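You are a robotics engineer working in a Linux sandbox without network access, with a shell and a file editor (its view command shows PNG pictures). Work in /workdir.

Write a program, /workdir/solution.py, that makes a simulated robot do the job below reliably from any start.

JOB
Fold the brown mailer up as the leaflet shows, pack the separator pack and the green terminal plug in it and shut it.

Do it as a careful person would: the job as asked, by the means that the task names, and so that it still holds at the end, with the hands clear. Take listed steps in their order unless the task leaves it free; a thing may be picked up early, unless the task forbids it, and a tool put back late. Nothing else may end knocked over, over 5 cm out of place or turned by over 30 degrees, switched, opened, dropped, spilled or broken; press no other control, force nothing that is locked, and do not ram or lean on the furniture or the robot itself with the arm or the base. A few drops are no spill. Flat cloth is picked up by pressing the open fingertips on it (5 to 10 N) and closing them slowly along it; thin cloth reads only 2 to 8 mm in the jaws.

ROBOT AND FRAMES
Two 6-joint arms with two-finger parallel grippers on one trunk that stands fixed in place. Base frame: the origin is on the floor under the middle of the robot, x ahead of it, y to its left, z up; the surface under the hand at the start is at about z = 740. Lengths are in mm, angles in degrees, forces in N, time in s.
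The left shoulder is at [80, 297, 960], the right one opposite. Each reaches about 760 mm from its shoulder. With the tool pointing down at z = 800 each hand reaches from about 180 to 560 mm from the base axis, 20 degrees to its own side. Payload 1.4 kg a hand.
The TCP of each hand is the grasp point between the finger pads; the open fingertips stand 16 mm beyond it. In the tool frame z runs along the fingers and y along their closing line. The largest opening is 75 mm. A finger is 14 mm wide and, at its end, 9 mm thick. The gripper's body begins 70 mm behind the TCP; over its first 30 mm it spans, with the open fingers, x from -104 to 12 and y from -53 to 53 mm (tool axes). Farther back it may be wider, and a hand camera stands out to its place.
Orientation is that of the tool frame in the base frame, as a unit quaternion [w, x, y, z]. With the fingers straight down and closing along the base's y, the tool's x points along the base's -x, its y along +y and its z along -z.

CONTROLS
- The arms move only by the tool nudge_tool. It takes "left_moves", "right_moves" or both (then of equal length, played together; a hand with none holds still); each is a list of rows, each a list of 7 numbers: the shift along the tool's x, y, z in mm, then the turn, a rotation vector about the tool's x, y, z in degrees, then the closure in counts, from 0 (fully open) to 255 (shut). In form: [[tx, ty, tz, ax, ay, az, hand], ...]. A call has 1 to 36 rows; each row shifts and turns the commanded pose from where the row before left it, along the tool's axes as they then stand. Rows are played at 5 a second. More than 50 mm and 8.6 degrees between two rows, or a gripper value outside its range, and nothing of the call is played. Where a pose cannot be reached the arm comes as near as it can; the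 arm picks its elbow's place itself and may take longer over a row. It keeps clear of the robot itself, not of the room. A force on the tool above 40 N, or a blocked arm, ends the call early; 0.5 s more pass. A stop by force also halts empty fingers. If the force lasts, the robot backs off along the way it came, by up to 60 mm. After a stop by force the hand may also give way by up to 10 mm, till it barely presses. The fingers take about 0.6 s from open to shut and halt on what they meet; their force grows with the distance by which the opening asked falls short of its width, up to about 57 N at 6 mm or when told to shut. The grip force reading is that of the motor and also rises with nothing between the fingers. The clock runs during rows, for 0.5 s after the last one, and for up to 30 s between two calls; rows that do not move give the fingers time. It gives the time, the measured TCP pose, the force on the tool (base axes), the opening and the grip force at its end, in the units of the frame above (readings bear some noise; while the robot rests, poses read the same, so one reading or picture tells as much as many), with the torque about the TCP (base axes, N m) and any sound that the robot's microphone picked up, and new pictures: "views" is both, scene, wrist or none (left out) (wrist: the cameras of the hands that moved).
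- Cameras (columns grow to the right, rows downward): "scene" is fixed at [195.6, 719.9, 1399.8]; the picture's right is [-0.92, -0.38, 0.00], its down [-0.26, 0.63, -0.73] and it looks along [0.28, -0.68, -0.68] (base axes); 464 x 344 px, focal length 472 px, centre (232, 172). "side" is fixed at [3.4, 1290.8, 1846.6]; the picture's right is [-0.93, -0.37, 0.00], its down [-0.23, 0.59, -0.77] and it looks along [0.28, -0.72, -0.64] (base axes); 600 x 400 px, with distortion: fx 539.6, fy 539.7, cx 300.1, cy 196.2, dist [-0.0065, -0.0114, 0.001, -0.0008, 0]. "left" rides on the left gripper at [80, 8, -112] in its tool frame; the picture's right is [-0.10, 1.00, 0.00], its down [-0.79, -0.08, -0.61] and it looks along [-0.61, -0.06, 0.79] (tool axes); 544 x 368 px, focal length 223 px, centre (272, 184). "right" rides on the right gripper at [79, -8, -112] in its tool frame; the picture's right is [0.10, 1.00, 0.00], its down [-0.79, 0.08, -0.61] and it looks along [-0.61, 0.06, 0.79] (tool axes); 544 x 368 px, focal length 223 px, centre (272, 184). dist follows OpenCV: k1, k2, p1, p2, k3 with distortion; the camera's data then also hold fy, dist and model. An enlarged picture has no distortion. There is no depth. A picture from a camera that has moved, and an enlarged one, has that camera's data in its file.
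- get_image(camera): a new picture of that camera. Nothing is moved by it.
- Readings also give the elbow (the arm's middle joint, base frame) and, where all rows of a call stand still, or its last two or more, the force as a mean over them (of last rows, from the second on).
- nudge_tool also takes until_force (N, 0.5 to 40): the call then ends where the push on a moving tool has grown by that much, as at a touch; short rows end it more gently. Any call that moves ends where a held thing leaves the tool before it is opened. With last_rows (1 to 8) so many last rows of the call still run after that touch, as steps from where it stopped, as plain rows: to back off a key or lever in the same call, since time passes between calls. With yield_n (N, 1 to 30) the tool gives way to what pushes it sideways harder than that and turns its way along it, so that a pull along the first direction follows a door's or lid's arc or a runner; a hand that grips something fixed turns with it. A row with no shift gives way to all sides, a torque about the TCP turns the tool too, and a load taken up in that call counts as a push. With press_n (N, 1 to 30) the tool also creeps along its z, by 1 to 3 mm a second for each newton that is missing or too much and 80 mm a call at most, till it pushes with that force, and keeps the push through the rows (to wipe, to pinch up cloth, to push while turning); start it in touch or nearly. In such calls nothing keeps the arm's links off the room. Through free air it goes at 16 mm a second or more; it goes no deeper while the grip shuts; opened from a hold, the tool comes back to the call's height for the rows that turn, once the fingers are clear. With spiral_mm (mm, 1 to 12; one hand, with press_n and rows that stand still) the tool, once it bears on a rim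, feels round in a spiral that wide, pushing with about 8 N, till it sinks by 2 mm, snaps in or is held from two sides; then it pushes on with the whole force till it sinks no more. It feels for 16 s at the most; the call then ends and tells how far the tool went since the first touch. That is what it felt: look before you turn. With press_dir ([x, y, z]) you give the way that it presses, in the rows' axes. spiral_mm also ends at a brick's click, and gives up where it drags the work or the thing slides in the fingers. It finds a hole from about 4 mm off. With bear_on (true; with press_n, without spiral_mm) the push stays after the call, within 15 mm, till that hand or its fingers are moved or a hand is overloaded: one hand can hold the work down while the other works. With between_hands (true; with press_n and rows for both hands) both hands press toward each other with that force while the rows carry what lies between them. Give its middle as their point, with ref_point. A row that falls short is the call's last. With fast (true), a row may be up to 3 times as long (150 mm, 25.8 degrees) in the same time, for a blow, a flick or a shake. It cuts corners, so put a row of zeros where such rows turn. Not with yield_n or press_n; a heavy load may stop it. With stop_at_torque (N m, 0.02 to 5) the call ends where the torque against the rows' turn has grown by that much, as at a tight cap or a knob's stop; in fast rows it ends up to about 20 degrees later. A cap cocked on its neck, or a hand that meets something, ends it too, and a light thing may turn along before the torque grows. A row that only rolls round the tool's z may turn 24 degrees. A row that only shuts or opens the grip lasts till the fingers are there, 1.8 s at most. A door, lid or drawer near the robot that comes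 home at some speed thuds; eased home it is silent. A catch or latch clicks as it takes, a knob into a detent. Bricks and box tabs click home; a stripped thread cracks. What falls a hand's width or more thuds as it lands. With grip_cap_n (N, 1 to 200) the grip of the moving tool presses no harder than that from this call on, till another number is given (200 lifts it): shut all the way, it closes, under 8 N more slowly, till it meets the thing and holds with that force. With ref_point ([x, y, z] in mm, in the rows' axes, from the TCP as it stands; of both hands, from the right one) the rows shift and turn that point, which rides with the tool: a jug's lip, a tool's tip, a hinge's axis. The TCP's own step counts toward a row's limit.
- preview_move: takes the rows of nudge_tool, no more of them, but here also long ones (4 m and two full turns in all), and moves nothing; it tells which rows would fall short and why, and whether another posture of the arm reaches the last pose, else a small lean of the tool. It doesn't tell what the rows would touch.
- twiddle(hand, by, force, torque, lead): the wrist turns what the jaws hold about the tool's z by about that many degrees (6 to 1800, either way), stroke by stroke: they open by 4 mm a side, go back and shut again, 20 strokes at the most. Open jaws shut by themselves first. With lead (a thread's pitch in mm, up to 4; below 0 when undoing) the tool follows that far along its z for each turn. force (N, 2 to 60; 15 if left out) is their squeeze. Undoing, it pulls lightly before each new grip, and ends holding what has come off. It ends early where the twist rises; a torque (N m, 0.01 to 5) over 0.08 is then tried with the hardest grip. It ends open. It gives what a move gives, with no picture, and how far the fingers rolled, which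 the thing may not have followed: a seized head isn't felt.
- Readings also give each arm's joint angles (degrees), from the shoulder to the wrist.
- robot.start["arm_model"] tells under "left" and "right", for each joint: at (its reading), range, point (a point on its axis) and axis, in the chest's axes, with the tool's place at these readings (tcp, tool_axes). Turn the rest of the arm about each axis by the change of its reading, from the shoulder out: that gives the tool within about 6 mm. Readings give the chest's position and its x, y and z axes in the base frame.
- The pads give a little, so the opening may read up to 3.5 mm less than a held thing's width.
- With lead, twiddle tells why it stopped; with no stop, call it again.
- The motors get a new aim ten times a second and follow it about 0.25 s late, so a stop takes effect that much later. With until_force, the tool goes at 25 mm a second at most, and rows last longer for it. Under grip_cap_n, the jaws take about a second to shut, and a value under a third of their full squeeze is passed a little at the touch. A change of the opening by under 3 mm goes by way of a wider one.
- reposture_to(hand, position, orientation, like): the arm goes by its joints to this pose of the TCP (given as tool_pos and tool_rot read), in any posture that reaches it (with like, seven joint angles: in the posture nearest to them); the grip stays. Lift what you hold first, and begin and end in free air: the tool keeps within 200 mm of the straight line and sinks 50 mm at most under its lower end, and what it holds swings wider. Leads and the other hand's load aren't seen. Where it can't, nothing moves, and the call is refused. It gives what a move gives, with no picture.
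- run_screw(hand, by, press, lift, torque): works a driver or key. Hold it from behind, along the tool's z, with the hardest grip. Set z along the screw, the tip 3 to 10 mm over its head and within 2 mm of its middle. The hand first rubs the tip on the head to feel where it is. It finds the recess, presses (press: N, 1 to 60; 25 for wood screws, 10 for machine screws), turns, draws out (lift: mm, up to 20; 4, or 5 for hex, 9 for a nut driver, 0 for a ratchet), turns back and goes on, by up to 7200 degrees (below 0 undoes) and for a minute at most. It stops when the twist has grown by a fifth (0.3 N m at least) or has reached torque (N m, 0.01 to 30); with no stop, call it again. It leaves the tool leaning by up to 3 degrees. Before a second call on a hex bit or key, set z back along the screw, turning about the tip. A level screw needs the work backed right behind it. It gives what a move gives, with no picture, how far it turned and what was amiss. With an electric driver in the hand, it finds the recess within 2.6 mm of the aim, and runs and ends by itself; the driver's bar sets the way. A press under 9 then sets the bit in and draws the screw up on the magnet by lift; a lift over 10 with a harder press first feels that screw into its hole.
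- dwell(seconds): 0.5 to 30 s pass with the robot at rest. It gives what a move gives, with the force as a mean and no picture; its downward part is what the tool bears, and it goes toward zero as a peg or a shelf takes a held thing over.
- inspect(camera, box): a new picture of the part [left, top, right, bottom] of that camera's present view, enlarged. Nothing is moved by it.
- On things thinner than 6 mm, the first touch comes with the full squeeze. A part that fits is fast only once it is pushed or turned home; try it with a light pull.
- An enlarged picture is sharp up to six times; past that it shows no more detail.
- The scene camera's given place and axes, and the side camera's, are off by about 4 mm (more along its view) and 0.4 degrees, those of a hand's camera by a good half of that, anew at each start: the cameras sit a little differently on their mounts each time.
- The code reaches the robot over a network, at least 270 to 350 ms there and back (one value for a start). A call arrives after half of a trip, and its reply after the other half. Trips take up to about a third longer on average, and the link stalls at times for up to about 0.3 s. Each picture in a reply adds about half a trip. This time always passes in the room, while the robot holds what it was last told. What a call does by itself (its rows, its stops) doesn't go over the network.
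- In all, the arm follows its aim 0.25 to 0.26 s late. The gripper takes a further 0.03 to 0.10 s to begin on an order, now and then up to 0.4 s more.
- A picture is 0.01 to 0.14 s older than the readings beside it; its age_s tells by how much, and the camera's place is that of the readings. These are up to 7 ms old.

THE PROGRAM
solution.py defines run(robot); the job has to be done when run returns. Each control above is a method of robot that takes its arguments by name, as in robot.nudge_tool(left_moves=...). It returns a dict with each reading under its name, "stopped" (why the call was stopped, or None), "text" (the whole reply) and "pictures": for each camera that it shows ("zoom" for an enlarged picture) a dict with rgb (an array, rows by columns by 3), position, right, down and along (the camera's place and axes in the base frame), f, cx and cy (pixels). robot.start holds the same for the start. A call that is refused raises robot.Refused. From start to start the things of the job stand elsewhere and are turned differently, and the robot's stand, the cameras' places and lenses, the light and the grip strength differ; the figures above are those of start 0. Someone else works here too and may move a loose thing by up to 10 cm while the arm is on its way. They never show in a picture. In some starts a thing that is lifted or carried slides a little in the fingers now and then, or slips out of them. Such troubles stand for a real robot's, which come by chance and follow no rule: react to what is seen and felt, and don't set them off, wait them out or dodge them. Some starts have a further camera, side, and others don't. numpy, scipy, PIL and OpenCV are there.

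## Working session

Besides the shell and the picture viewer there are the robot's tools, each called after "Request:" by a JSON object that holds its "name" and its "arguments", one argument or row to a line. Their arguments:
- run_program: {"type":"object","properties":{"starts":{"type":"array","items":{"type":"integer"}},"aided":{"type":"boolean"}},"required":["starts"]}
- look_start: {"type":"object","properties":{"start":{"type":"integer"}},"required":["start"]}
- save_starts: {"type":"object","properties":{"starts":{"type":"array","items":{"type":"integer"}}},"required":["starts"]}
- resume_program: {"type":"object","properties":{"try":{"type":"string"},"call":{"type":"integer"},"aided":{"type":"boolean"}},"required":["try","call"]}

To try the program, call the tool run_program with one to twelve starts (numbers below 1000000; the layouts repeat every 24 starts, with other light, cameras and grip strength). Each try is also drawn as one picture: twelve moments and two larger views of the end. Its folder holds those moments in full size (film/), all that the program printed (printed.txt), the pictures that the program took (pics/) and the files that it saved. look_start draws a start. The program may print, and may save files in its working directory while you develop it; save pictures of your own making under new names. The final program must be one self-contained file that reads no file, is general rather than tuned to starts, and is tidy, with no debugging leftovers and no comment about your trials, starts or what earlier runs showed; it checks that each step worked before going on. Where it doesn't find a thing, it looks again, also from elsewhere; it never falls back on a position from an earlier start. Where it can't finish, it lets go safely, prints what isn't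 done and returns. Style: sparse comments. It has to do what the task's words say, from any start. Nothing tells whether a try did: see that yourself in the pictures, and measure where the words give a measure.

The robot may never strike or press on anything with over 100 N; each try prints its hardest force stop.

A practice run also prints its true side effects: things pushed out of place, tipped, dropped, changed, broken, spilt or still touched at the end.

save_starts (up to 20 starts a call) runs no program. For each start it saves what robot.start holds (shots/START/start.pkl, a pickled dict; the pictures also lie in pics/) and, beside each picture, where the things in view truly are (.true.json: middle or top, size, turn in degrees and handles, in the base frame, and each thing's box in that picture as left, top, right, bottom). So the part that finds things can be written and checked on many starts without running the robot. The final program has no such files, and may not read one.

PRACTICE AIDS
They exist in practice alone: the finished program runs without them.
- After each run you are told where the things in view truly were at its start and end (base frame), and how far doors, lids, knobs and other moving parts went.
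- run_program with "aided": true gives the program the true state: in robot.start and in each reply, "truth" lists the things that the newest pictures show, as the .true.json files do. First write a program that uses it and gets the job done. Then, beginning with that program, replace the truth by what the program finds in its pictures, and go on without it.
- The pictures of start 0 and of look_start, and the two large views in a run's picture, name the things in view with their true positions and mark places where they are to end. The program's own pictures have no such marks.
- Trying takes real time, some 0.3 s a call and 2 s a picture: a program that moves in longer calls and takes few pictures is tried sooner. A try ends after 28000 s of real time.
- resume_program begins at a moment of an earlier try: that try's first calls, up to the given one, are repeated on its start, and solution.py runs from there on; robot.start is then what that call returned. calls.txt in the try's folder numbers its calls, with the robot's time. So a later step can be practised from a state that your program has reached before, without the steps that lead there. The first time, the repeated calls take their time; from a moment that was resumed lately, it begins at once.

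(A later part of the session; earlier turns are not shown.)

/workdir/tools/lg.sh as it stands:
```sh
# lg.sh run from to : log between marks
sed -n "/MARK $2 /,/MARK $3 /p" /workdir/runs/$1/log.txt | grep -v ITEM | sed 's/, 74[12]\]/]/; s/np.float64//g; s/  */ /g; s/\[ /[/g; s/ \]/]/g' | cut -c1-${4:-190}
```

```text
truly, parts that move: brown mailer right wall top turns from 90 (shut) to 0 (open) degrees: 0 at the start, -0.1 to 88 on the way, 84.3 at the end; brown mailer right outer wall turns from 90 (shut) to 0 (open) degrees: -0 at the start, -0.4 to 90.4 on the way, 89.6 at the end; brown mailer right inner wall turns from 90 (shut) to 0 (open) degrees: 0 at the start, -0.1 to 128.6 on the way, 94.9 at the end; brown mailer right front ear turns from 90 (shut) to 0 (open) degrees: -0 at the start, -11 to 157.2 on the way, 89.5 at the end; brown mailer right back ear turns from 90 (shut) to 0 (open) degrees: 0 at the start, 0 to 172 on the way, 89.5 at the end; brown mailer front wall turns from 90 (shut) to 0 (open) degrees: 0 at the start, 0 to 146.3 on the way, 91.3 at the end; brown mailer back wall turns from 90 (shut) to 0 (open) degrees: -0 at the start, -0.6 to 90.3 on the way, 85 at the end; brown mailer right lid wing turns from 90 (shut) to 0 (open) degrees: 0 at the start, -0.7 to 164.9 on the way, 95.1 at the end
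END

start 48: the program ran to its end; ended at 1220 s after 844 calls; force stops 0; side effects: none; picture: runs/084_start48/film.png
truly, at the start (base frame, mm): brown mailer middle [403.0, 155.0, 741.0], turned -104.0 degrees; separator pack middle [547.0, 253.0, 751.0], turned -73.0 degrees; brown mailer inside top [407.0, 154.0, 742.0], turned -104.0 degrees; green terminal plug middle [335.0, -138.0, 749.0], turned 96.0 degrees; brown mailer right front ear middle [298.0, 71.0, 741.0], turned to -0.0 degrees (shut 90.0, open 0.0); brown mailer right inner wall middle [360.0, -19.0, 741.0], turned to 0.0 degrees (shut 90.0, open 0.0); brown mailer right wall top middle [367.0, 11.0, 741.0], turned to 0.0 degrees (shut 90.0, open 0.0); brown mailer right outer wall middle [375.0, 43.0, 741.0], turned to -0.0 degrees (shut 90.0, open 0.0); brown mailer left front ear middle [350.0, 279.0, 741.0], turned to -0.0 degrees (shut 90.0, open 0.0); brown mailer front wall middle [323.0, 175.0, 741.0], turned to 0.0 degrees (shut 90.0, open 0.0); brown mailer right back ear middle [457.0, 32.0, 741.0], turned to 0.0 degrees (shut 90.0, open 0.0); brown mailer left outer wall middle [432.0, 268.0, 741.0], turned to 0.0 degrees (shut 90.0, open 0.0); brown mailer left wall top middle [440.0, 299.0, 741.0], turned to 0.0 degrees (shut 90.0, open 0.0); brown mailer left inner wall middle [447.0, 330.0, 741.0], turned to 0.0 degrees (shut 90.0, open 0.0); brown mailer back wall middle [485.0, 135.0, 741.0], turned to -0.0 degrees (shut 90.0, open 0.0); brown mailer left back ear middle [509.0, 239.0, 741.0], turned to -0.0 degrees (shut 90.0, open 0.0)
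truly, at the end (base frame, mm): brown mailer middle [481.0, -100.0, 741.0], turned -37.0 degrees; separator pack middle [453.0, -82.0, 751.0], turned 53.0 degrees; brown mailer inside top [484.0, -97.0, 742.0], turned -37.0 degrees; green terminal plug middle [498.0, -117.0, 751.0], turned 55.0 degrees; brown mailer left wall top middle [414.0, -50.0, 801.0], turned to 86.4 degrees (shut 90.0, open 0.0); brown mailer left lid wing middle [426.0, -51.0, 779.0], turned to 98.6 degrees (shut 90.0, open 0.0); brown mailer left outer wall middle [413.0, -49.0, 771.0], turned to 89.6 degrees (shut 90.0, open 0.0); brown mailer left inner wall middle [417.0, -52.0, 772.0], turned to 92.9 degrees (shut 90.0, open 0.0); brown mailer left back ear middle [434.0, -24.0, 772.0], turned to 89.6 degrees (shut 90.0, open 0.0); brown mailer left front ear middle [397.0, -74.0, 769.0], turned to 89.5 degrees (shut 90.0, open 0.0); brown mailer front wall middle [450.0, -143.0, 771.0], turned to 91.3 degrees (shut 90.0, open 0.0); brown mailer tuck flap middle [452.0, -139.0, 774.0], turned to 83.7 degrees (shut 90.0, open 0.0); brown mailer lid middle [486.0, -95.0, 801.0], turned to 95.4 degrees (shut 90.0, open 0.0); brown mailer right front ear middle [530.0, -174.0, 769.0], turned to 89.5 degrees (shut 90.0, open 0.0); brown mailer right wall top middle [548.0, -151.0, 801.0], turned to 86.1 degrees (shut 90.0, open 0.0); brown mailer right inner wall middle [546.0, -149.0, 772.0], turned to 93.2 degrees (shut 90.0, open 0.0)
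truly, parts that move: brown mailer right front ear turns from 90 (shut) to 0 (open) degrees: -0 at the start, -10.3 to 156.8 on the way, 89.5 at the end; brown mailer right inner wall turns from 90 (shut) to 0 (open) degrees: 0 at the start, -0.1 to 127.5 on the way, 93.2 at the end; brown mailer right wall top turns from 90 (shut) to 0 (open) degrees: 0 at the start, 0 to 88.7 on the way, 86.1 at the end; brown mailer right outer wall turns from 90 (shut) to 0 (open) degrees: -0 at the start, -0.2 to 90.4 on the way, 89.6 at the end; brown mailer left front ear turns from 90 (shut) to 0 (open) degrees: -0 at the start, -10.3 to 169 on the way, 89.5 at the end; brown mailer front wall turns from 90 (shut) to 0 (open) degrees: 0 at the start, 0 to 146 on the way, 91.3 at the end; brown mailer right back ear turns from 90 (shut) to 0 (open) degrees: 0 at the start, 0 to 172 on the way, 89.6 at the end; brown mailer left outer wall turns from 90 (shut) to 0 (open) degrees: 0 at the start, -0.2 to 90.4 on the way, 89.6 at the end
END

start 49: the program ran to its end; ended at 1277 s after 852 calls; force stops 0; side effects: none; picture: runs/084_start49/film.png
truly, at the start (base frame, mm): brown mailer middle [434.0, -81.0, 741.0], turned -86.0 degrees; separator pack middle [439.0, 273.0, 749.0], turned 173.0 degrees; brown mailer inside top [438.0, -81.0, 742.0], turned -86.0 degrees; green terminal plug middle [620.0, -382.0, 749.0], turned 138.0 degrees; brown mailer right inner wall middle [448.0, -261.0, 741.0], turned to 0.0 degrees (shut 90.0, open 0.0); brown mailer right wall top middle [445.0, -229.0, 741.0], turned to 0.0 degrees (shut 90.0, open 0.0); brown mailer right front ear middle [361.0, -194.0, 741.0], turned to -0.0 degrees (shut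 90.0, open 0.0); brown mailer left inner wall middle [421.0, 98.0, 741.0], turned to 0.0 degrees (shut 90.0, open 0.0); brown mailer right outer wall middle [443.0, -197.0, 741.0], turned to -0.0 degrees (shut 90.0, open 0.0)
truly, at the end (base frame, mm): brown mailer middle [481.0, -74.0, 741.0], turned -35.0 degrees; separator pack middle [462.0, -60.0, 751.0], turned -125.0 degrees; brown mailer inside top [483.0, -71.0, 742.0], turned -35.0 degrees; green terminal plug middle [501.0, -93.0, 751.0], turned -126.0 degrees; brown mailer left wall top middle [412.0, -27.0, 801.0], turned to 86.6 degrees (shut 90.0, open 0.0); brown mailer left lid wing middle [419.0, -30.0, 778.0], turned to 93.5 degrees (shut 90.0, open 0.0); brown mailer left outer wall middle [410.0, -25.0, 771.0], turned to 89.6 degrees (shut 90.0, open 0.0); brown mailer left inner wall middle [414.0, -28.0, 772.0], turned to 92.7 degrees (shut 90.0, open 0.0); brown mailer left back ear middle [429.0, -2.0, 770.0], turned to 89.5 degrees (shut 90.0, open 0.0); brown mailer tuck flap middle [452.0, -116.0, 773.0], turned to 88.3 degrees (shut 90.0, open 0.0); brown mailer front wall middle [451.0, -118.0, 771.0], turned to 91.3 degrees (shut 90.0, open 0.0); brown mailer left front ear middle [395.0, -51.0, 769.0], turned to 89.5 degrees (shut 90.0, open 0.0); brown mailer lid middle [482.0, -73.0, 801.0], turned to 91.3 degrees (shut 90.0, open 0.0); brown mailer right wall top middle [550.0, -122.0, 801.0], turned to 84.2 degrees (shut 90.0, open 0.0); brown mailer right lid wing middle [543.0, -116.0, 778.0], turned to 96.0 degrees (shut 90.0, open 0.0); brown mailer right inner wall middle [547.0, -120.0, 772.0], turned to 95.1 degrees (shut 90.0, open 0.0)
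truly, parts that move: brown mailer right inner wall turns from 90 (shut) to 0 (open) degrees: 0 at the start, 0 to 131 on the way, 95.1 at the end; brown mailer right wall top turns from 90 (shut) to 0 (open) degrees: 0 at the start, 0 to 88 on the way, 84.2 at the end; brown mailer right front ear turns from 90 (shut) to 0 (open) degrees: -0 at the start, -11.9 to 152.3 on the way, 89.5 at the end; brown mailer left inner wall turns from 90 (shut) to 0 (open) degrees: 0 at the start, -0.4 to 127.7 on the way, 92.7 at the end; brown mailer right outer wall turns from 90 (shut) to 0 (open) degrees: -0 at the start, -0.5 to 90.4 on the way, 89.6 at the end; brown mailer left wall top turns from 90 (shut) to 0 (open) degrees: 0 at the start, -1.3 to 88.8 on the way, 86.6 at the end; brown mailer left front ear turns from 90 (shut) to 0 (open) degrees: -0 at the start, -11.9 to 169.3 on the way, 89.5 at the end; brown mailer left outer wall turns from 90 (shut) to 0 (open) degrees: -0 at the start, -0.4 to 90.4 on the way, 89.6 at the end
END

start 50: the program ran to its end; ended at 1480 s after 966 calls; force stops 0; side effects: none; picture: runs/084_start50/film.png
truly, at the start (base frame, mm): brown mailer middle [412.0, -16.0, 741.0], turned 70.0 degrees; separator pack middle [369.0, 322.0, 749.0], turned -143.0 degrees; brown mailer inside top [408.0, -15.0, 742.0], turned 70.0 degrees; green terminal plug middle [483.0, -297.0, 749.0], turned 92.0 degrees; brown mailer right lid wing middle [289.0, 135.0, 741.0], turned to 0.0 degrees (shut 90.0, open 0.0); brown mailer right back ear middle [372.0, 113.0, 741.0], turned to 0.0 degrees (shut 90.0, open 0.0); brown mailer lid middle [256.0, 41.0, 741.0], turned to -0.0 degrees (shut 90.0, open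 0.0); brown mailer back wall middle [334.0, 13.0, 741.0], turned to -0.0 degrees (shut 90.0, open 0.0); brown mailer tuck flap middle [182.0, 68.0, 741.0], turned to -0.0 degrees (shut 90.0, open 0.0); brown mailer right outer wall middle [452.0, 93.0, 741.0], turned to -0.0 degrees (shut 90.0, open 0.0); brown mailer right wall top middle [463.0, 123.0, 741.0], turned to 0.0 degrees (shut 90.0, open 0.0); brown mailer right inner wall middle [474.0, 153.0, 741.0], turned to 0.0 degrees (shut 90.0, open 0.0); brown mailer left lid wing middle [221.0, -53.0, 741.0], turned to 0.0 degrees (shut 90.0, open 0.0); brown mailer left back ear middle [299.0, -88.0, 741.0], turned to 0.0 degrees (shut 90.0, open 0.0); brown mailer right front ear middle [526.0, 57.0, 741.0], turned to -0.0 degrees (shut 90.0, open 0.0); brown mailer front wall middle [490.0, -44.0, 741.0], turned to 0.0 degrees (shut 90.0, open 0.0)
truly, at the end (base frame, mm): brown mailer middle [458.0, -94.0, 741.0], turned -38.0 degrees; separator pack middle [444.0, -80.0, 751.0], turned -129.0 degrees; brown mailer inside top [461.0, -91.0, 742.0], turned -38.0 degrees; green terminal plug middle [483.0, -115.0, 751.0], turned -127.0 degrees; brown mailer left wall top middle [392.0, -42.0, 801.0], turned to 86.1 degrees (shut 90.0, open 0.0); brown mailer left lid wing middle [400.0, -47.0, 777.0], turned to 97.2 degrees (shut 90.0, open 0.0); brown mailer left outer wall middle [391.0, -41.0, 771.0], turned to 89.6 degrees (shut 90.0, open 0.0); brown mailer left inner wall middle [395.0, -44.0, 772.0], turned to 93.2 degrees (shut 90.0, open 0.0); brown mailer left back ear middle [411.0, -18.0, 770.0], turned to 89.5 degrees (shut 90.0, open 0.0); brown mailer left front ear middle [374.0, -65.0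, 769.0], turned to 89.5 degrees (shut 90.0, open 0.0); brown mailer right front ear middle [506.0, -169.0, 769.0], turned to 89.5 degrees (shut 90.0, open 0.0); brown mailer front wall middle [425.0, -136.0, 771.0], turned to 91.3 degrees (shut 90.0, open 0.0); brown mailer tuck flap middle [427.0, -134.0, 770.0], turned to 86.7 degrees (shut 90.0, open 0.0); brown mailer right wall top middle [524.0, -146.0, 801.0], turned to 83.4 degrees (shut 90.0, open 0.0); brown mailer lid middle [459.0, -93.0, 799.0], turned to 92.8 degrees (shut 90.0, open 0.0); brown mailer right lid wing middle [517.0, -139.0, 777.0], turned to 97.8 degrees (shut 90.0, open 0.0)
truly, parts that move: brown mailer right lid wing turns from 90 (shut) to 0 (open) degrees: 0 at the start, 0 to 163.9 on the way, 97.8 at the end; brown mailer right back ear turns from 90 (shut) to 0 (open) degrees: 0 at the start, 0 to 172 on the way, 89.5 at the end; brown mailer lid turns from 90 (shut) to 0 (open) degrees: -0 at the start, -1.7 to 97.8 on the way, 92.8 at the end; brown mailer back wall turns from 90 (shut) to 0 (open) degrees: -0 at the start, -0.5 to 90.9 on the way, 89.3 at the end; brown mailer tuck flap turns from 90 (shut) to 0 (open) degrees: -0 at the start, -4 to 110.1 on the way, 86.7 at the end; brown mailer right outer wall turns from 90 (shut) to 0 (open) degrees: -0 at the start, -0.2 to 90.4 on the way, 89.6 at the end; brown mailer right wall top turns from 90 (shut) to 0 (open) degrees: 0 at the start, 0 to 87.4 on the way, 83.4 at the end; brown mailer right inner wall turns from 90 (shut) to 0 (open) degrees: 0 at the start, -0.1 to 131.1 on the way, 95.9 at the end
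END

start 55: the program ran to its end; ended at 1273 s after 852 calls; force stops 0; side effects: none; picture: runs/084_start55/film.png
truly, at the start (base frame, mm): brown mailer middle [469.0, -5.0, 741.0], turned 144.0 degrees; separator pack middle [357.0, 368.0, 749.0], turned 137.0 degrees; brown mailer inside top [467.0, -8.0, 742.0], turned 144.0 degrees; green terminal plug middle [442.0, -306.0, 749.0], turned 157.0 degrees; brown mailer right lid wing middle [290.0, -83.0, 741.0], turned to 0.0 degrees (shut 90.0, open 0.0); brown mailer lid middle [372.0, -140.0, 741.0], turned to -0.0 degrees (shut 90.0, open 0.0); brown mailer right back ear middle [334.0, -10.0, 741.0], turned to 0.0 degrees (shut 90.0, open 0.0); brown mailer tuck flap middle [326.0, -205.0, 741.0], turned to -0.0 degrees (shut 90.0, open 0.0); brown mailer back wall middle [420.0, -73.0, 741.0], turned to -0.0 degrees (shut 90.0, open 0.0); brown mailer left lid wing middle [453.0, -199.0, 741.0], turned to 0.0 degrees (shut 90.0, open 0.0); brown mailer right outer wall middle [375.0, 62.0, 741.0], turned to -0.0 degrees (shut 90.0, open 0.0); brown mailer right wall top middle [348.0, 81.0, 741.0], turned to 0.0 degrees (shut 90.0, open 0.0); brown mailer right inner wall middle [322.0, 100.0, 741.0], turned to 0.0 degrees (shut 90.0, open 0.0); brown mailer left back ear middle [508.0, -134.0, 741.0], turned to 0.0 degrees (shut 90.0, open 0.0); brown mailer right front ear middle [430.0, 124.0, 741.0], turned to -0.0 degrees (shut 90.0, open 0.0); brown mailer left outer wall middle [563.0, -73.0, 741.0], turned to -0.0 degrees (shut 90.0, open 0.0)
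truly, at the end (base frame, mm): brown mailer middle [477.0, -111.0, 741.0], turned -40.0 degrees; separator pack middle [451.0, -97.0, 751.0], turned -130.0 degrees; brown mailer inside top [479.0, -108.0, 742.0], turned -40.0 degrees; green terminal plug middle [496.0, -131.0, 751.0], turned -126.0 degrees; brown mailer left wall top middle [413.0, -57.0, 801.0], turned to 86.5 degrees (shut 90.0, open 0.0); brown mailer left lid wing middle [420.0, -60.0, 778.0], turned to 93.4 degrees (shut 90.0, open 0.0); brown mailer left outer wall middle [411.0, -55.0, 771.0], turned to 89.6 degrees (shut 90.0, open 0.0); brown mailer left inner wall middle [415.0, -58.0, 772.0], turned to 92.8 degrees (shut 90.0, open 0.0); brown mailer front wall middle [443.0, -151.0, 771.0], turned to 91.3 degrees (shut 90.0, open 0.0); brown mailer tuck flap middle [444.0, -149.0, 773.0], turned to 86.8 degrees (shut 90.0, open 0.0); brown mailer left back ear middle [433.0, -33.0, 770.0], turned to 89.6 degrees (shut 90.0, open 0.0); brown mailer left front ear middle [394.0, -79.0, 769.0], turned to 89.5 degrees (shut 90.0, open 0.0); brown mailer right front ear middle [522.0, -187.0, 769.0], turned to 89.5 degrees (shut 90.0, open 0.0); brown mailer right wall top middle [541.0, -165.0, 801.0], turned to 84.6 degrees (shut 90.0, open 0.0); brown mailer lid middle [479.0, -108.0, 800.0], turned to 92.7 degrees (shut 90.0, open 0.0); brown mailer right lid wing middle [536.0, -158.0, 778.0], turned to 95.7 degrees (shut 90.0, open 0.0)
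truly, parts that move: brown mailer right lid wing turns from 90 (shut) to 0 (open) degrees: 0 at the start, 0 to 164.5 on the way, 95.7 at the end; brown mailer lid turns from 90 (shut) to 0 (open) degrees: -0 at the start, -2.3 to 97.6 on the way, 92.7 at the end; brown mailer right back ear turns from 90 (shut) to 0 (open) degrees: 0 at the start, 0 to 172 on the way, 89.5 at the end; brown mailer tuck flap turns from 90 (shut) to 0 (open) degrees: -0 at the start, -0.3 to 108.5 on the way, 86.8 at the end; brown mailer back wall turns from 90 (shut) to 0 (open) degrees: -0 at the start, -0.8 to 89.9 on the way, 88.1 at the end; brown mailer left lid wing turns from 90 (shut) to 0 (open) degrees: 0 at the start, 0 to 157.3 on the way, 93.4 at the end; brown mailer right outer wall turns from 90 (shut) to 0 (open) degrees: -0 at the start, -0.2 to 90.4 on the way, 89.6 at the end; brown mailer right wall top turns from 90 (shut) to 0 (open) degrees: 0 at the start, 0 to 87.6 on the way, 84.6 at the end
END

start 57: the program ran to its end; ended at 1300 s after 928 calls; force stops 0; side effects: none; picture: runs/084_start57/film.png
truly, at the start (base frame, mm): brown mailer middle [478.0, 61.0, 741.0], turned 149.0 degrees; separator pack middle [482.0, 275.0, 749.0], turned 154.0 degrees; brown mailer inside top [475.0, 58.0, 742.0], turned 149.0 degrees; green terminal plug middle [466.0, -331.0, 749.0], turned -19.0 degrees; brown mailer tuck flap middle [352.0, -149.0, 741.0], turned to -0.0 degrees (shut 90.0, open 0.0); brown mailer right lid wing middle [306.0, -31.0, 741.0], turned to 0.0 degrees (shut 90.0, open 0.0); brown mailer lid middle [392.0, -81.0, 741.0], turned to -0.0 degrees (shut 90.0, open 0.0); brown mailer back wall middle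 [435.0, -11.0, 741.0], turned to -0.0 degrees (shut 90.0, open 0.0); brown mailer right back ear middle [344.0, 46.0, 741.0], turned to 0.0 degrees (shut 90.0, open 0.0); brown mailer left lid wing middle [478.0, -134.0, 741.0], turned to 0.0 degrees (shut 90.0, open 0.0); brown mailer left back ear middle [527.0, -64.0, 741.0], turned to 0.0 degrees (shut 90.0, open 0.0); brown mailer right outer wall middle [378.0, 121.0, 741.0], turned to -0.0 degrees (shut 90.0, open 0.0); brown mailer right wall top middle [350.0, 137.0, 741.0], turned to 0.0 degrees (shut 90.0, open 0.0); brown mailer right inner wall middle [323.0, 153.0, 741.0], turned to 0.0 degrees (shut 90.0, open 0.0); brown mailer left outer wall middle [577.0, 2.0, 741.0], turned to -0.0 degrees (shut 90.0, open 0.0); brown mailer left wall top middle [605.0, -15.0, 741.0], turned to 0.0 degrees (shut 90.0, open 0.0)
truly, at the end (base frame, mm): brown mailer middle [499.0, -84.0, 741.0], turned -35.0 degrees; separator pack middle [472.0, -67.0, 751.0], turned -126.0 degrees; brown mailer inside top [501.0, -81.0, 742.0], turned -35.0 degrees; green terminal plug middle [516.0, -103.0, 751.0], turned 59.0 degrees; brown mailer left wall top middle [430.0, -37.0, 801.0], turned to 85.9 degrees (shut 90.0, open 0.0); brown mailer left lid wing middle [439.0, -37.0, 778.0], turned to 94.5 degrees (shut 90.0, open 0.0); brown mailer left outer wall middle [428.0, -35.0, 771.0], turned to 89.6 degrees (shut 90.0, open 0.0); brown mailer left inner wall middle [432.0, -38.0, 772.0], turned to 93.4 degrees (shut 90.0, open 0.0); brown mailer left back ear middle [449.0, -10.0, 771.0], turned to 89.4 degrees (shut 90.0, open 0.0); brown mailer left front ear middle [414.0, -61.0, 769.0], turned to 89.5 degrees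 (shut 90.0, open 0.0); brown mailer front wall middle [469.0, -128.0, 771.0], turned to 91.3 degrees (shut 90.0, open 0.0); brown mailer tuck flap middle [471.0, -125.0, 773.0], turned to 84.0 degrees (shut 90.0, open 0.0); brown mailer right front ear middle [551.0, -156.0, 769.0], turned to 89.5 degrees (shut 90.0, open 0.0); brown mailer lid middle [502.0, -80.0, 800.0], turned to 95.2 degrees (shut 90.0, open 0.0); brown mailer right wall top middle [568.0, -132.0, 801.0], turned to 83.6 degrees (shut 90.0, open 0.0); brown mailer right inner wall middle [565.0, -130.0, 772.0], turned to 95.7 degrees (shut 90.0, open 0.0)
truly, parts that move: brown mailer tuck flap turns from 90 (shut) to 0 (open) degrees: -0 at the start, -12.4 to 114.8 on the way, 84 at the end; brown mailer right lid wing turns from 90 (shut) to 0 (open) degrees: 0 at the start, 0 to 160.9 on the way, 95.4 at the end; brown mailer lid turns from 90 (shut) to 0 (open) degrees: -0 at the start, -2 to 95.6 on the way, 95.2 at the end; brown mailer back wall turns from 90 (shut) to 0 (open) degrees: -0 at the start, -0.6 to 90.1 on the way, 85.6 at the end; brown mailer right back ear turns from 90 (shut) to 0 (open) degrees: 0 at the start, 0 to 172 on the way, 89.4 at the end; brown mailer left lid wing turns from 90 (shut) to 0 (open) degrees: 0 at the start, -9.3 to 163.6 on the way, 94.5 at the end; brown mailer left back ear turns from 90 (shut) to 0 (open) degrees: 0 at the start, 0 to 172 on the way, 89.4 at the end; brown mailer right outer wall turns from 90 (shut) to 0 (open) degrees: -0 at the start, -0.6 to 90.4 on the way, 89.6 at the end
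END

start 62: the program ran to its end; ended at 1477 s after 995 calls; force stops 0; side effects: none; picture: runs/084_start62/film.png
truly, at the start (base frame, mm): brown mailer middle [349.0, 155.0, 741.0], turned -113.0 degrees; separator pack middle [586.0, 331.0, 749.0], turned 3.0 degrees; brown mailer inside top [352.0, 153.0, 742.0], turned -113.0 degrees; green terminal plug middle [217.0, -340.0, 749.0], turned -13.0 degrees; brown mailer left front ear middle [315.0, 285.0, 741.0], turned to -0.0 degrees (shut 90.0, open 0.0); brown mailer front wall middle [272.0, 187.0, 741.0], turned to 0.0 degrees (shut 90.0, open 0.0); brown mailer left outer wall middle [394.0, 262.0, 741.0], turned to -0.0 degrees (shut 90.0, open 0.0); brown mailer left wall top middle [407.0, 291.0, 741.0], turned to 0.0 degrees (shut 90.0, open 0.0); brown mailer left inner wall middle [419.0, 321.0, 741.0], turned to 0.0 degrees (shut 90.0, open 0.0); brown mailer left back ear middle [466.0, 221.0, 741.0], turned to 0.0 degrees (shut 90.0, open 0.0); brown mailer right front ear middle [232.0, 88.0, 741.0], turned to -0.0 degrees (shut 90.0, open 0.0); brown mailer back wall middle [426.0, 122.0, 741.0], turned to -0.0 degrees (shut 90.0, open 0.0); brown mailer right outer wall middle [304.0, 48.0, 741.0], turned to -0.0 degrees (shut 90.0, open 0.0); brown mailer right wall top middle [291.0, 18.0, 741.0], turned to 0.0 degrees (shut 90.0, open 0.0); brown mailer right back ear middle [383.0, 25.0, 741.0], turned to 0.0 degrees (shut 90.0, open 0.0); brown mailer left lid wing middle [542.0, 182.0, 741.0], turned to 0.0 degrees (shut 90.0, open 0.0)
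truly, at the end (base frame, mm): brown mailer middle [457.0, -85.0, 741.0], turned -38.0 degrees; separator pack middle [425.0, -69.0, 751.0], turned 54.0 degrees; green terminal plug middle [474.0, -102.0, 751.0], turned 55.0 degrees; brown mailer left wall top middle [391.0, -34.0, 801.0], turned to 87.2 degrees (shut 90.0, open 0.0); brown mailer left lid wing middle [397.0, -38.0, 780.0], turned to 93.8 degrees (shut 90.0, open 0.0); brown mailer left outer wall middle [389.0, -33.0, 771.0], turned to 89.6 degrees (shut 90.0, open 0.0); brown mailer left inner wall middle [393.0, -36.0, 772.0], turned to 92.1 degrees (shut 90.0, open 0.0); brown mailer left back ear middle [410.0, -10.0, 770.0], turned to 89.5 degrees (shut 90.0, open 0.0); brown mailer tuck flap middle [426.0, -125.0, 777.0], turned to 90.3 degrees (shut 90.0, open 0.0); brown mailer left front ear middle [373.0, -57.0, 769.0], turned to 89.5 degrees (shut 90.0, open 0.0); brown mailer front wall middle [425.0, -127.0, 771.0], turned to 91.3 degrees (shut 90.0, open 0.0); brown mailer right front ear middle [506.0, -160.0, 769.0], turned to 89.5 degrees (shut 90.0, open 0.0); brown mailer lid middle [459.0, -84.0, 802.0], turned to 89.4 degrees (shut 90.0, open 0.0); brown mailer right wall top middle [524.0, -136.0, 801.0], turned to 85.2 degrees (shut 90.0, open 0.0); brown mailer right lid wing middle [518.0, -131.0, 780.0], turned to 93.8 degrees (shut 90.0, open 0.0); brown mailer right inner wall middle [521.0, -135.0, 772.0], turned to 94.1 degrees (shut 90.0, open 0.0)
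truly, parts that move: brown mailer left front ear turns from 90 (shut) to 0 (open) degrees: -0 at the start, -9.7 to 168.3 on the way, 89.5 at the end; brown mailer front wall turns from 90 (shut) to 0 (open) degrees: 0 at the start, 0 to 145.7 on the way, 91.3 at the end; brown mailer left outer wall turns from 90 (shut) to 0 (open) degrees: -0 at the start, -0.5 to 90.4 on the way, 89.6 at the end; brown mailer left wall top turns from 90 (shut) to 0 (open) degrees: 0 at the start, 0 to 89.3 on the way, 87.2 at the end; brown mailer left inner wall turns from 90 (shut) to 0 (open) degrees: 0 at the start, -1 to 127.9 on the way, 92.1 at the end; brown mailer left back ear turns from 90 (shut) to 0 (open) degrees: 0 at the start, 0 to 170.6 on the way, 89.5 at the end; brown mailer right front ear turns from 90 (shut) to 0 (open) degrees: -0 at the start, -9.7 to 160.1 on the way, 89.5 at the end; brown mailer back wall turns from 90 (shut) to 0 (open) degrees: -0 at the start, -0.3 to 90.5 on the way, 89.1 at the end
END

start 64: the program ran to its end; ended at 1220 s after 875 calls; force stops 0; side effects: none; picture: runs/084_start64/film.png
truly, at the start (base frame, mm): brown mailer middle [391.0, -41.0, 741.0], turned -38.0 degrees; separator pack middle [679.0, 243.0, 749.0], turned -7.0 degrees; brown mailer inside top [393.0, -38.0, 742.0], turned -38.0 degrees; green terminal plug middle [613.0, -309.0, 749.0], turned 112.0 degrees; brown mailer left lid wing middle [416.0, 152.0, 741.0], turned to 0.0 degrees (shut 90.0, open 0.0)
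truly, at the end (base frame, mm): brown mailer middle [468.0, -85.0, 741.0], turned -35.0 degrees; separator pack middle [441.0, -76.0, 751.0], turned 55.0 degrees; brown mailer inside top [471.0, -82.0, 742.0], turned -35.0 degrees; green terminal plug middle [490.0, -103.0, 751.0], turned -122.0 degrees; brown mailer left wall top middle [400.0, -37.0, 801.0], turned to 86.2 degrees (shut 90.0, open 0.0); brown mailer left lid wing middle [407.0, -40.0, 778.0], turned to 94.5 degrees (shut 90.0, open 0.0); brown mailer left outer wall middle [398.0, -35.0, 771.0], turned to 89.6 degrees (shut 90.0, open 0.0); brown mailer left inner wall middle [402.0, -38.0, 772.0], turned to 93.1 degrees (shut 90.0, open 0.0); brown mailer left back ear middle [418.0, -12.0, 770.0], turned to 89.5 degrees (shut 90.0, open 0.0); brown mailer left front ear middle [383.0, -61.0, 769.0], turned to 89.5 degrees (shut 90.0, open 0.0); brown mailer tuck flap middle [439.0, -126.0, 774.0], turned to 88.5 degrees (shut 90.0, open 0.0); brown mailer front wall middle [438.0, -128.0, 771.0], turned to 91.3 degrees (shut 90.0, open 0.0); brown mailer right front ear middle [520.0, -157.0, 769.0], turned to 89.5 degrees (shut 90.0, open 0.0); brown mailer lid middle [470.0, -83.0, 801.0], turned to 91.1 degrees (shut 90.0, open 0.0); brown mailer right wall top middle [537.0, -133.0, 801.0], turned to 84.0 degrees (shut 90.0, open 0.0); brown mailer right lid wing middle [530.0, -127.0, 778.0], turned to 96.4 degrees (shut 90.0, open 0.0)
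truly, parts that move: brown mailer left lid wing turns from 90 (shut) to 0 (open) degrees: 0 at the start, -0.3 to 161.5 on the way, 94.5 at the end; brown mailer left back ear turns from 90 (shut) to 0 (open) degrees: 0 at the start, 0 to 172 on the way, 89.5 at the end; brown mailer right front ear turns from 90 (shut) to 0 (open) degrees: -0 at the start, -12.1 to 157.7 on the way, 89.5 at the end; brown mailer left wall top turns from 90 (shut) to 0 (open) degrees: -0 at the start, -0.6 to 88 on the way, 86.2 at the end; brown mailer left inner wall turns from 90 (shut) to 0 (open) degrees: -0 at the start, -0.2 to 127.5 on the way, 93.1 at the end; brown mailer front wall turns from 90 (shut) to 0 (open) degrees: 0 at the start, 0 to 146.9 on the way, 91.3 at the end; brown mailer left outer wall turns from 90 (shut) to 0 (open) degrees: -0 at the start, -0.6 to 90.4 on the way, 89.6 at the end; brown mailer back wall turns from 90 (shut) to 0 (open) degrees: -0 at the start, -0.6 to 91.2 on the way, 89.1 at the end
END

start 67: the program ran to its end; ended at 1167 s after 824 calls; force stops 0; side effects: none; picture: runs/084_start67/film.png
truly, at the start (base frame, mm): brown mailer middle [278.0, -4.0, 741.0], turned -104.0 degrees; separator pack middle [525.0, 358.0, 749.0], turned -48.0 degrees; brown mailer inside top [282.0, -5.0, 742.0], turned -104.0 degrees; green terminal plug middle [596.0, -185.0, 749.0], turned -51.0 degrees; brown mailer left inner wall middle [321.0, 171.0, 741.0], turned to 0.0 degrees (shut 90.0, open 0.0); brown mailer right inner wall middle [235.0, -179.0, 741.0], turned to 0.0 degrees (shut 90.0, open 0.0); brown mailer left wall top middle [313.0, 140.0, 741.0], turned to 0.0 degrees (shut 90.0, open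 0.0); brown mailer right wall top middle [243.0, -148.0, 741.0], turned to 0.0 degrees (shut 90.0, open 0.0); brown mailer right lid wing middle [417.0, -141.0, 741.0], turned to 0.0 degrees (shut 90.0, open 0.0); brown mailer right back ear middle [332.0, -127.0, 741.0], turned to 0.0 degrees (shut 90.0, open 0.0); brown mailer left front ear middle [224.0, 119.0, 741.0], turned to -0.0 degrees (shut 90.0, open 0.0); brown mailer left outer wall middle [306.0, 109.0, 741.0], turned to -0.0 degrees (shut 90.0, open 0.0); brown mailer right outer wall middle [250.0, -117.0, 741.0], turned to -0.0 degrees (shut 90.0, open 0.0)
truly, at the end (base frame, mm): brown mailer middle [481.0, -94.0, 741.0], turned -37.0 degrees; separator pack middle [462.0, -81.0, 751.0], turned 52.0 degrees; brown mailer inside top [483.0, -90.0, 742.0], turned -37.0 degrees; green terminal plug middle [504.0, -110.0, 751.0], turned 53.0 degrees; brown mailer left wall top middle [415.0, -43.0, 801.0], turned to 86.9 degrees (shut 90.0, open 0.0); brown mailer left lid wing middle [422.0, -47.0, 779.0], turned to 97.6 degrees (shut 90.0, open 0.0); brown mailer left outer wall middle [413.0, -41.0, 771.0], turned to 89.6 degrees (shut 90.0, open 0.0); brown mailer left inner wall middle [417.0, -44.0, 772.0], turned to 92.4 degrees (shut 90.0, open 0.0); brown mailer left back ear middle [433.0, -18.0, 770.0], turned to 89.5 degrees (shut 90.0, open 0.0); brown mailer left front ear middle [397.0, -66.0, 769.0], turned to 89.5 degrees (shut 90.0, open 0.0); brown mailer tuck flap middle [450.0, -134.0, 774.0], turned to 88.6 degrees (shut 90.0, open 0.0); brown mailer front wall middle [449.0, -135.0, 771.0], turned to 91.3 degrees (shut 90.0, open 0.0); brown mailer lid middle [482.0, -92.0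, 801.0], turned to 91.0 degrees (shut 90.0, open 0.0); brown mailer right front ear middle [529.0, -168.0, 769.0], turned to 89.5 degrees (shut 90.0, open 0.0); brown mailer right wall top middle [547.0, -144.0, 801.0], turned to 86.1 degrees (shut 90.0, open 0.0); brown mailer right lid wing middle [540.0, -138.0, 779.0], turned to 99.1 degrees (shut 90.0, open 0.0)
truly, parts that move: brown mailer left inner wall turns from 90 (shut) to 0 (open) degrees: 0 at the start, -0.3 to 128.6 on the way, 92.4 at the end; brown mailer right inner wall turns from 90 (shut) to 0 (open) degrees: 0 at the start, 0 to 128.9 on the way, 93.2 at the end; brown mailer left wall top turns from 90 (shut) to 0 (open) degrees: 0 at the start, 0 to 89.3 on the way, 86.9 at the end; brown mailer right wall top turns from 90 (shut) to 0 (open) degrees: 0 at the start, 0 to 88.8 on the way, 86.1 at the end; brown mailer right lid wing turns from 90 (shut) to 0 (open) degrees: 0 at the start, 0 to 166.2 on the way, 99.1 at the end; brown mailer right back ear turns from 90 (shut) to 0 (open) degrees: 0 at the start, 0 to 172 on the way, 89.5 at the end; brown mailer left front ear turns from 90 (shut) to 0 (open) degrees: -0 at the start, -10.1 to 167.1 on the way, 89.5 at the end; brown mailer left outer wall turns from 90 (shut) to 0 (open) degrees: -0 at the start, -0.4 to 90.4 on the way, 89.6 at the end
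END

start 71: the program ran to its end; ended at 1263 s after 863 calls; force stops 0; side effects: none; picture: runs/084_start71/film.png
truly, at the start (base frame, mm): brown mailer middle [370.0, 41.0, 741.0], turned -117.0 degrees; separator pack middle [644.0, 263.0, 749.0], turned 162.0 degrees; brown mailer inside top [374.0, 39.0, 742.0], turned -117.0 degrees; green terminal plug middle [621.0, -227.0, 749.0], turned -92.0 degrees; brown mailer left inner wall middle [452.0, 201.0, 741.0], turned to 0.0 degrees (shut 90.0, open 0.0); brown mailer left front ear middle [346.0, 173.0, 741.0], turned to -0.0 degrees (shut 90.0, open 0.0); brown mailer left wall top middle [437.0, 173.0, 741.0], turned to 0.0 degrees (shut 90.0, open 0.0); brown mailer right inner wall middle [288.0, -120.0, 741.0], turned to 0.0 degrees (shut 90.0, open 0.0)
truly, at the end (base frame, mm): brown mailer middle [484.0, -92.0, 741.0], turned -37.0 degrees; separator pack middle [464.0, -75.0, 751.0], turned -127.0 degrees; brown mailer inside top [486.0, -89.0, 742.0], turned -37.0 degrees; green terminal plug middle [502.0, -111.0, 751.0], turned 55.0 degrees; brown mailer left wall top middle [416.0, -42.0, 801.0], turned to 86.6 degrees (shut 90.0, open 0.0); brown mailer left lid wing middle [427.0, -43.0, 777.0], turned to 98.5 degrees (shut 90.0, open 0.0); brown mailer left outer wall middle [414.0, -41.0, 771.0], turned to 89.5 degrees (shut 90.0, open 0.0); brown mailer left inner wall middle [419.0, -44.0, 772.0], turned to 92.7 degrees (shut 90.0, open 0.0); brown mailer left back ear middle [436.0, -16.0, 771.0], turned to 89.4 degrees (shut 90.0, open 0.0); brown mailer left front ear middle [399.0, -66.0, 769.0], turned to 89.5 degrees (shut 90.0, open 0.0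); brown mailer front wall middle [452.0, -135.0, 771.0], turned to 90.3 degrees (shut 90.0, open 0.0); brown mailer right front ear middle [533.0, -166.0, 769.0], turned to 89.5 degrees (shut 90.0, open 0.0); brown mailer tuck flap middle [455.0, -131.0, 770.0], turned to 82.1 degrees (shut 90.0, open 0.0); brown mailer right wall top middle [551.0, -142.0, 801.0], turned to 87.2 degrees (shut 90.0, open 0.0); brown mailer lid middle [487.0, -87.0, 799.0], turned to 97.0 degrees (shut 90.0, open 0.0); brown mailer right inner wall middle [549.0, -140.0, 772.0], turned to 92.1 degrees (shut 90.0, open 0.0)
truly, parts that move: brown mailer left inner wall turns from 90 (shut) to 0 (open) degrees: 0 at the start, -0.5 to 130.9 on the way, 92.7 at the end; brown mailer left front ear turns from 90 (shut) to 0 (open) degrees: -0 at the start, -9.9 to 167.5 on the way, 89.5 at the end; brown mailer left wall top turns from 90 (shut) to 0 (open) degrees: 0 at the start, -1.3 to 88.4 on the way, 86.6 at the end; brown mailer right inner wall turns from 90 (shut) to 0 (open) degrees: 0 at the start, -0.1 to 129.7 on the way, 92.1 at the end; brown mailer right wall top turns from 90 (shut) to 0 (open) degrees: 0 at the start, 0 to 90.7 on the way, 87.2 at the end; brown mailer right back ear turns from 90 (shut) to 0 (open) degrees: 0 at the start, 0 to 172 on the way, 89.4 at the end; brown mailer right outer wall turns from 90 (shut) to 0 (open) degrees: -0 at the start, -0.2 to 90.4 on the way, 89.5 at the end; brown mailer left outer wall turns from 90 (shut) to 0 (open) degrees: -0 at the start, -0.6 to 90.4 on the way, 89.5 at the end
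END
```

```bash
cd /workdir; tail -14 runs/084_start35/log.txt | cut -c1-420; echo; for d in runs/084_start*; do r=$(basename $d); echo -n "${r:9} "; tools/lg.sh $r wings tuck 240 | grep -E "corner|turned|unclamped|lowered" | sed -E 's/ (fw|llw|rlw|lwt|rwt|liw|riw|bw)=[-0-9]+//g; s/ w [0-9.]+ / w/; s/ F\[[^]]*\]//g' | tr '\n' ';' | cut -c1-400; echo; done; grep -c DOUBT runs/084_*/log.txt | tr '\n' ' '
```

```text
MARK ears call 353 t 463.7
L16 r 261 0.98 err[0.3 2.3] 0.1 | rbe=97 bw=0 | ([307, 9, 741], -86, 0) lbe=95 liw=17 rbe=96 riw=22
   regripped ([338, 3, 741], -132, 0) lbe=94 riw=22 w 74.7 0.9 er[-0.5 -0.8 -0.2] F[-0.6 -1.3  1.9]
   stroke ([351, -6, 741], -113, 0) bw=90 lbe=94 rbe=109 riw=22 w 74.7 0.9 er[-2.3  2.2  6.1] F[ 3.5 -0.8  8.1]
   tipped ([351, -7, 778], -133, 43) bw=43 lbe=94 riw=22 w 74.7 0.9 er[-0.5  0.6  0. ] F[ 3.8 -3.   1.6]
   before ([351, -8, 778], -133, 43) bw=43 lbe=94 riw=22 w 65.2 0.9 er[-0.3  0.4 -0.1] F[ 4.5 -4.   2.1]
   gripped ([352, -9, 780], -133, 46) bw=46 fw=2 riw=22 w 1.8 0.9 el[ 1.7 -3.  -3.2] F[ 0.7 -3.   2.4] er[-0.2  0.5 -0.1] F[ 3.1 -3.1  1.9]
L17 r 335 0.84 err[-1.8  1. ] 0.2 | bw=42 fw=89 | ([346, 52, 742], -43, 0) bw=43 fw=89 lbe=94 liw=17 riw=22
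   upright [-45.   23.2] ([346, 52, 742], -43, 0) bw=43 fw=89 lbe=94 liw=17 riw=22 w 1.8 75.0 el[-0.   0.6 -1.6] F[ 0.5 -0.2  3.1]
   over ([353, 58, 741], -43, 0) bw=26 fw=146 lbe=94 lfe=-7 liw=17 rfe=-7 riw=22 w 1.8 75.0 el[0.2 5.1 1.2] F[-3.  -2.2  5.6]
L18 r 282 0.86 err[-1.3 -0.9] 0.5 | bw=31 fw=91 | ([343, 50, 741], -44, 0) bw=32 fw=91 lbe=94 liw=17 riw=22
   over ([342, 50, 741], -44, 0) bw=32 fw=91 lbe=94 liw=17 rfe=158 riw=22 w 1.8 0.1 el[-1.  -2.7 -1.8] F[-0.9  0.3 10.9] er[ 1.8 -0.5 -5. ] F[ 5.1  5.2 -2.4]
   STOP 417 stopped in row 13 (left hand): the arm was blocked (arm near the other arm); the commanded pose is now the measured one
TROUBLE stopped in row 13 (left hand): the arm was blocked (arm near the other arm); the commanded pose is now the measured one ['f:4', 'raise_walls:693', 'turn_front_ear:374'] call 417 t 621.7 ([342, 50, 741], -44, 0) bw=32 fw=91 lbe=94 liw=17 riw=22

35 
37  corner [88.3 -8.7 54.] ([510, -78], -39, 0) l=6 w5.3 el[-1.4 -2. -3.8] er[5. 6.3 12.]; turned 96 ([511, -77], -40, 0) l=18 tf=78 w5.1 el[1.2 -4.4 2.3] er[4.3 6.5 11.9]; unclamped ([511, -77], -40, 0) l=16 tf=41 w75.0 el[-0.7 -0.6 -2.9]; lowered 47 ([497, -87], -39, 0) l=55 tf=37 w75.0 el[-1.8 1.8 0.6];

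41  corner [84.6 -17.2 40.2] ([483, -74], -38, 0) w5.6 el[-3.1 -0.8 -1.3] er[1.3 -2.2 -1.8]; turned 99 ([483, -74], -39, 0) l=2 tf=97 w5.6 el[0.2 -3.3 0.6] er[1.4 -2. -1.8]; unclamped ([483, -75], -38, 0) tf=57 w75.3 el[-1.3 1.3 0.5]; lowered 50 ([484, -73], -39, 0) l=55 tf=40 w75.3 el[-0.9 -0.1 0.1];

48  corner [83.4 -17.4 39.5] ([476, -95], -42, 0) w5.4 el[0.7 -2.5 -0.4] er[0.1 -2.4 -2.5]; turned 96 ([477, -95], -42, 0) l=6 tf=94 w5.4 el[0.5 -3.1 1.4] er[0.4 -2.4 -2.6]; unclamped ([477, -96], -42, 0) l=2 tf=58 w74.8 el[-0.4 2.2 -0.5]; lowered 44 ([476, -98], -42, 0) l=53 tf=40 w74.8 el[-0.1 -2.1 0.2];

49  corner [83.9 -17.3 40.1] ([482, -66], -38, 0) w5.6 el[-2.5 -1.3 -2.5] er[0.6 -2.3 -1.9]; turned 99 ([482, -66], -38, 0) l=2 tf=97 w5.6 el[1.1 -3.4 1.1] er[0.4 -2. -2.]; unclamped ([482, -67], -38, 0) tf=56 w75.0 el[-0.7 -0.4 -0.7]; lowered 53 ([479, -67], -38, 0) l=57 tf=40 w75.0 el[-0.2 -2.9 0.9];

50  corner [84.4 -15.2 42.2] ([465, -82], -39, 0) w5.4 el[-2.3 0.2 -2.8] er[1.1 -0.2 0.2]; turned 99 ([465, -82], -40, 0) l=6 tf=94 w5.4 el[1.4 -0.4 0.5] er[1.1 -0.7 0.1]; unclamped ([465, -83], -40, 0) l=4 tf=53 w74.9 el[-1.4 2.9 -1.2]; lowered 44 ([458, -85], -40, 0) l=50 tf=39 w74.9 el[-3.8 1.2 -0.8];

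55  corner [84.2 -17.3 40.6] ([470, -104], -43, 0) w5.6 el[-2.8 -0.2 -2.3] er[0.9 -2.3 -1.4]; turned 96 ([470, -105], -43, 0) tf=96 w5.6 el[-2.2 0.1 1.8] er[1.1 -2.4 -1.5]; unclamped ([470, -105], -43, 0) tf=58 w74.6 el[-2.3 3.1 0.1]; lowered 44 ([470, -106], -44, 0) l=49 tf=40 w74.6 el[-2.5 0.1 2.3];

57  corner [87.7 -7.9 53.8] ([511, -57], -37, 0) l=6 w5.6 el[-2.6 0.9 -2.3] er[4.4 7.1 11.8]; turned 99 ([512, -56], -38, 0) l=19 tf=81 w5.5 el[0.4 -1.5 -1.7] er[4.3 6.9 11.7]; unclamped ([512, -58], -37, 0) l=17 tf=40 w74.5 el[-0.8 0.6 -2.6]; lowered 53 ([496, -72], -37, 0) l=60 tf=38 w74.5 el[-2.6 3.2 -1.2];

62  corner [83. -15.6 41.3] ([484, -69], -38, 0) w5.6 el[-2.8 -2.8 -5.7] er[-0.3 -0.6 -0.7]; turned 99 ([484, -69], -38, 0) l=5 tf=95 w5.6 el[-0.7 -0.7 -0.6] er[-0.4 -0.5 -0.8]; unclamped ([484, -69], -37, 0) l=3 tf=54 w74.6 el[-1.4 2.7 -1.4]; lowered 47 ([480, -71], -37, 0) l=51 tf=42 w74.6 el[-2.8 2. 0.6];

64  corner [90.1 -7.2 56.6] ([483, -59], -37, 0) l=5 w5.2 el[-2.3 1.3 -3.9] er[6.8 7.8 14.6]; turned 99 ([484, -57], -38, 0) l=18 tf=80 w5.3 el[-0.7 -0.3 -2.8] er[5.6 8. 14.5]; unclamped ([485, -57], -38, 0) l=18 tf=36 w74.5 el[-1. 0.5 -3.7]; lowered 44 ([467, -75], -38, 1) l=50 tf=36 w74.5 el[-2.2 3.6 -2.];

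67  corner [84.2 -17.3 40.6] ([476, -89], -41, 0) w5.8 el[-3.1 -0.6 -2.2] er[0.9 -2.3 -1.4]; turned 99 ([477, -89], -41, 0) l=7 tf=95 w5.8 el[-1.5 -4.7 0.7] er[1.5 -2.6 -1.4]; unclamped ([476, -90], -41, 0) l=2 tf=57 w74.8 el[-1.1 2.5 1.8]; lowered 44 ([476, -90], -41, 0) l=53 tf=39 w74.8 el[-2.4 -1.2 -0.1];

71  corner [83.6 -16.9 40.8] ([480, -86], -40, 0) w5.6 el[-3.4 -1.4 -4.6] er[0.3 -1.9 -1.2]; turned 96 ([480, -85], -40, 0) l=4 tf=94 w5.6 el[0.2 -2.6 1.6] er[-0.1 -1.9 -1.3]; unclamped ([480, -86], -39, 0) tf=57 w75.1 el[-0.6 1.4 0.7]; lowered 47 ([479, -87], -40, 0) l=54 tf=40 w75.1 el[-1.3 -2.5 1.1];

runs/084_start35/log.txt:0 runs/084_start37/log.txt:2 runs/084_start41/log.txt:0 runs/084_start48/log.txt:0 runs/084_start49/log.txt:0 runs/084_start50/log.txt:0 runs/084_start55/log.txt:0 runs/084_start57/log.txt:0 runs/084_start62/log.txt:0 runs/084_start64/log.txt:0 runs/084_start67/log.txt:0 runs/084_start71/log.txt:0 
```

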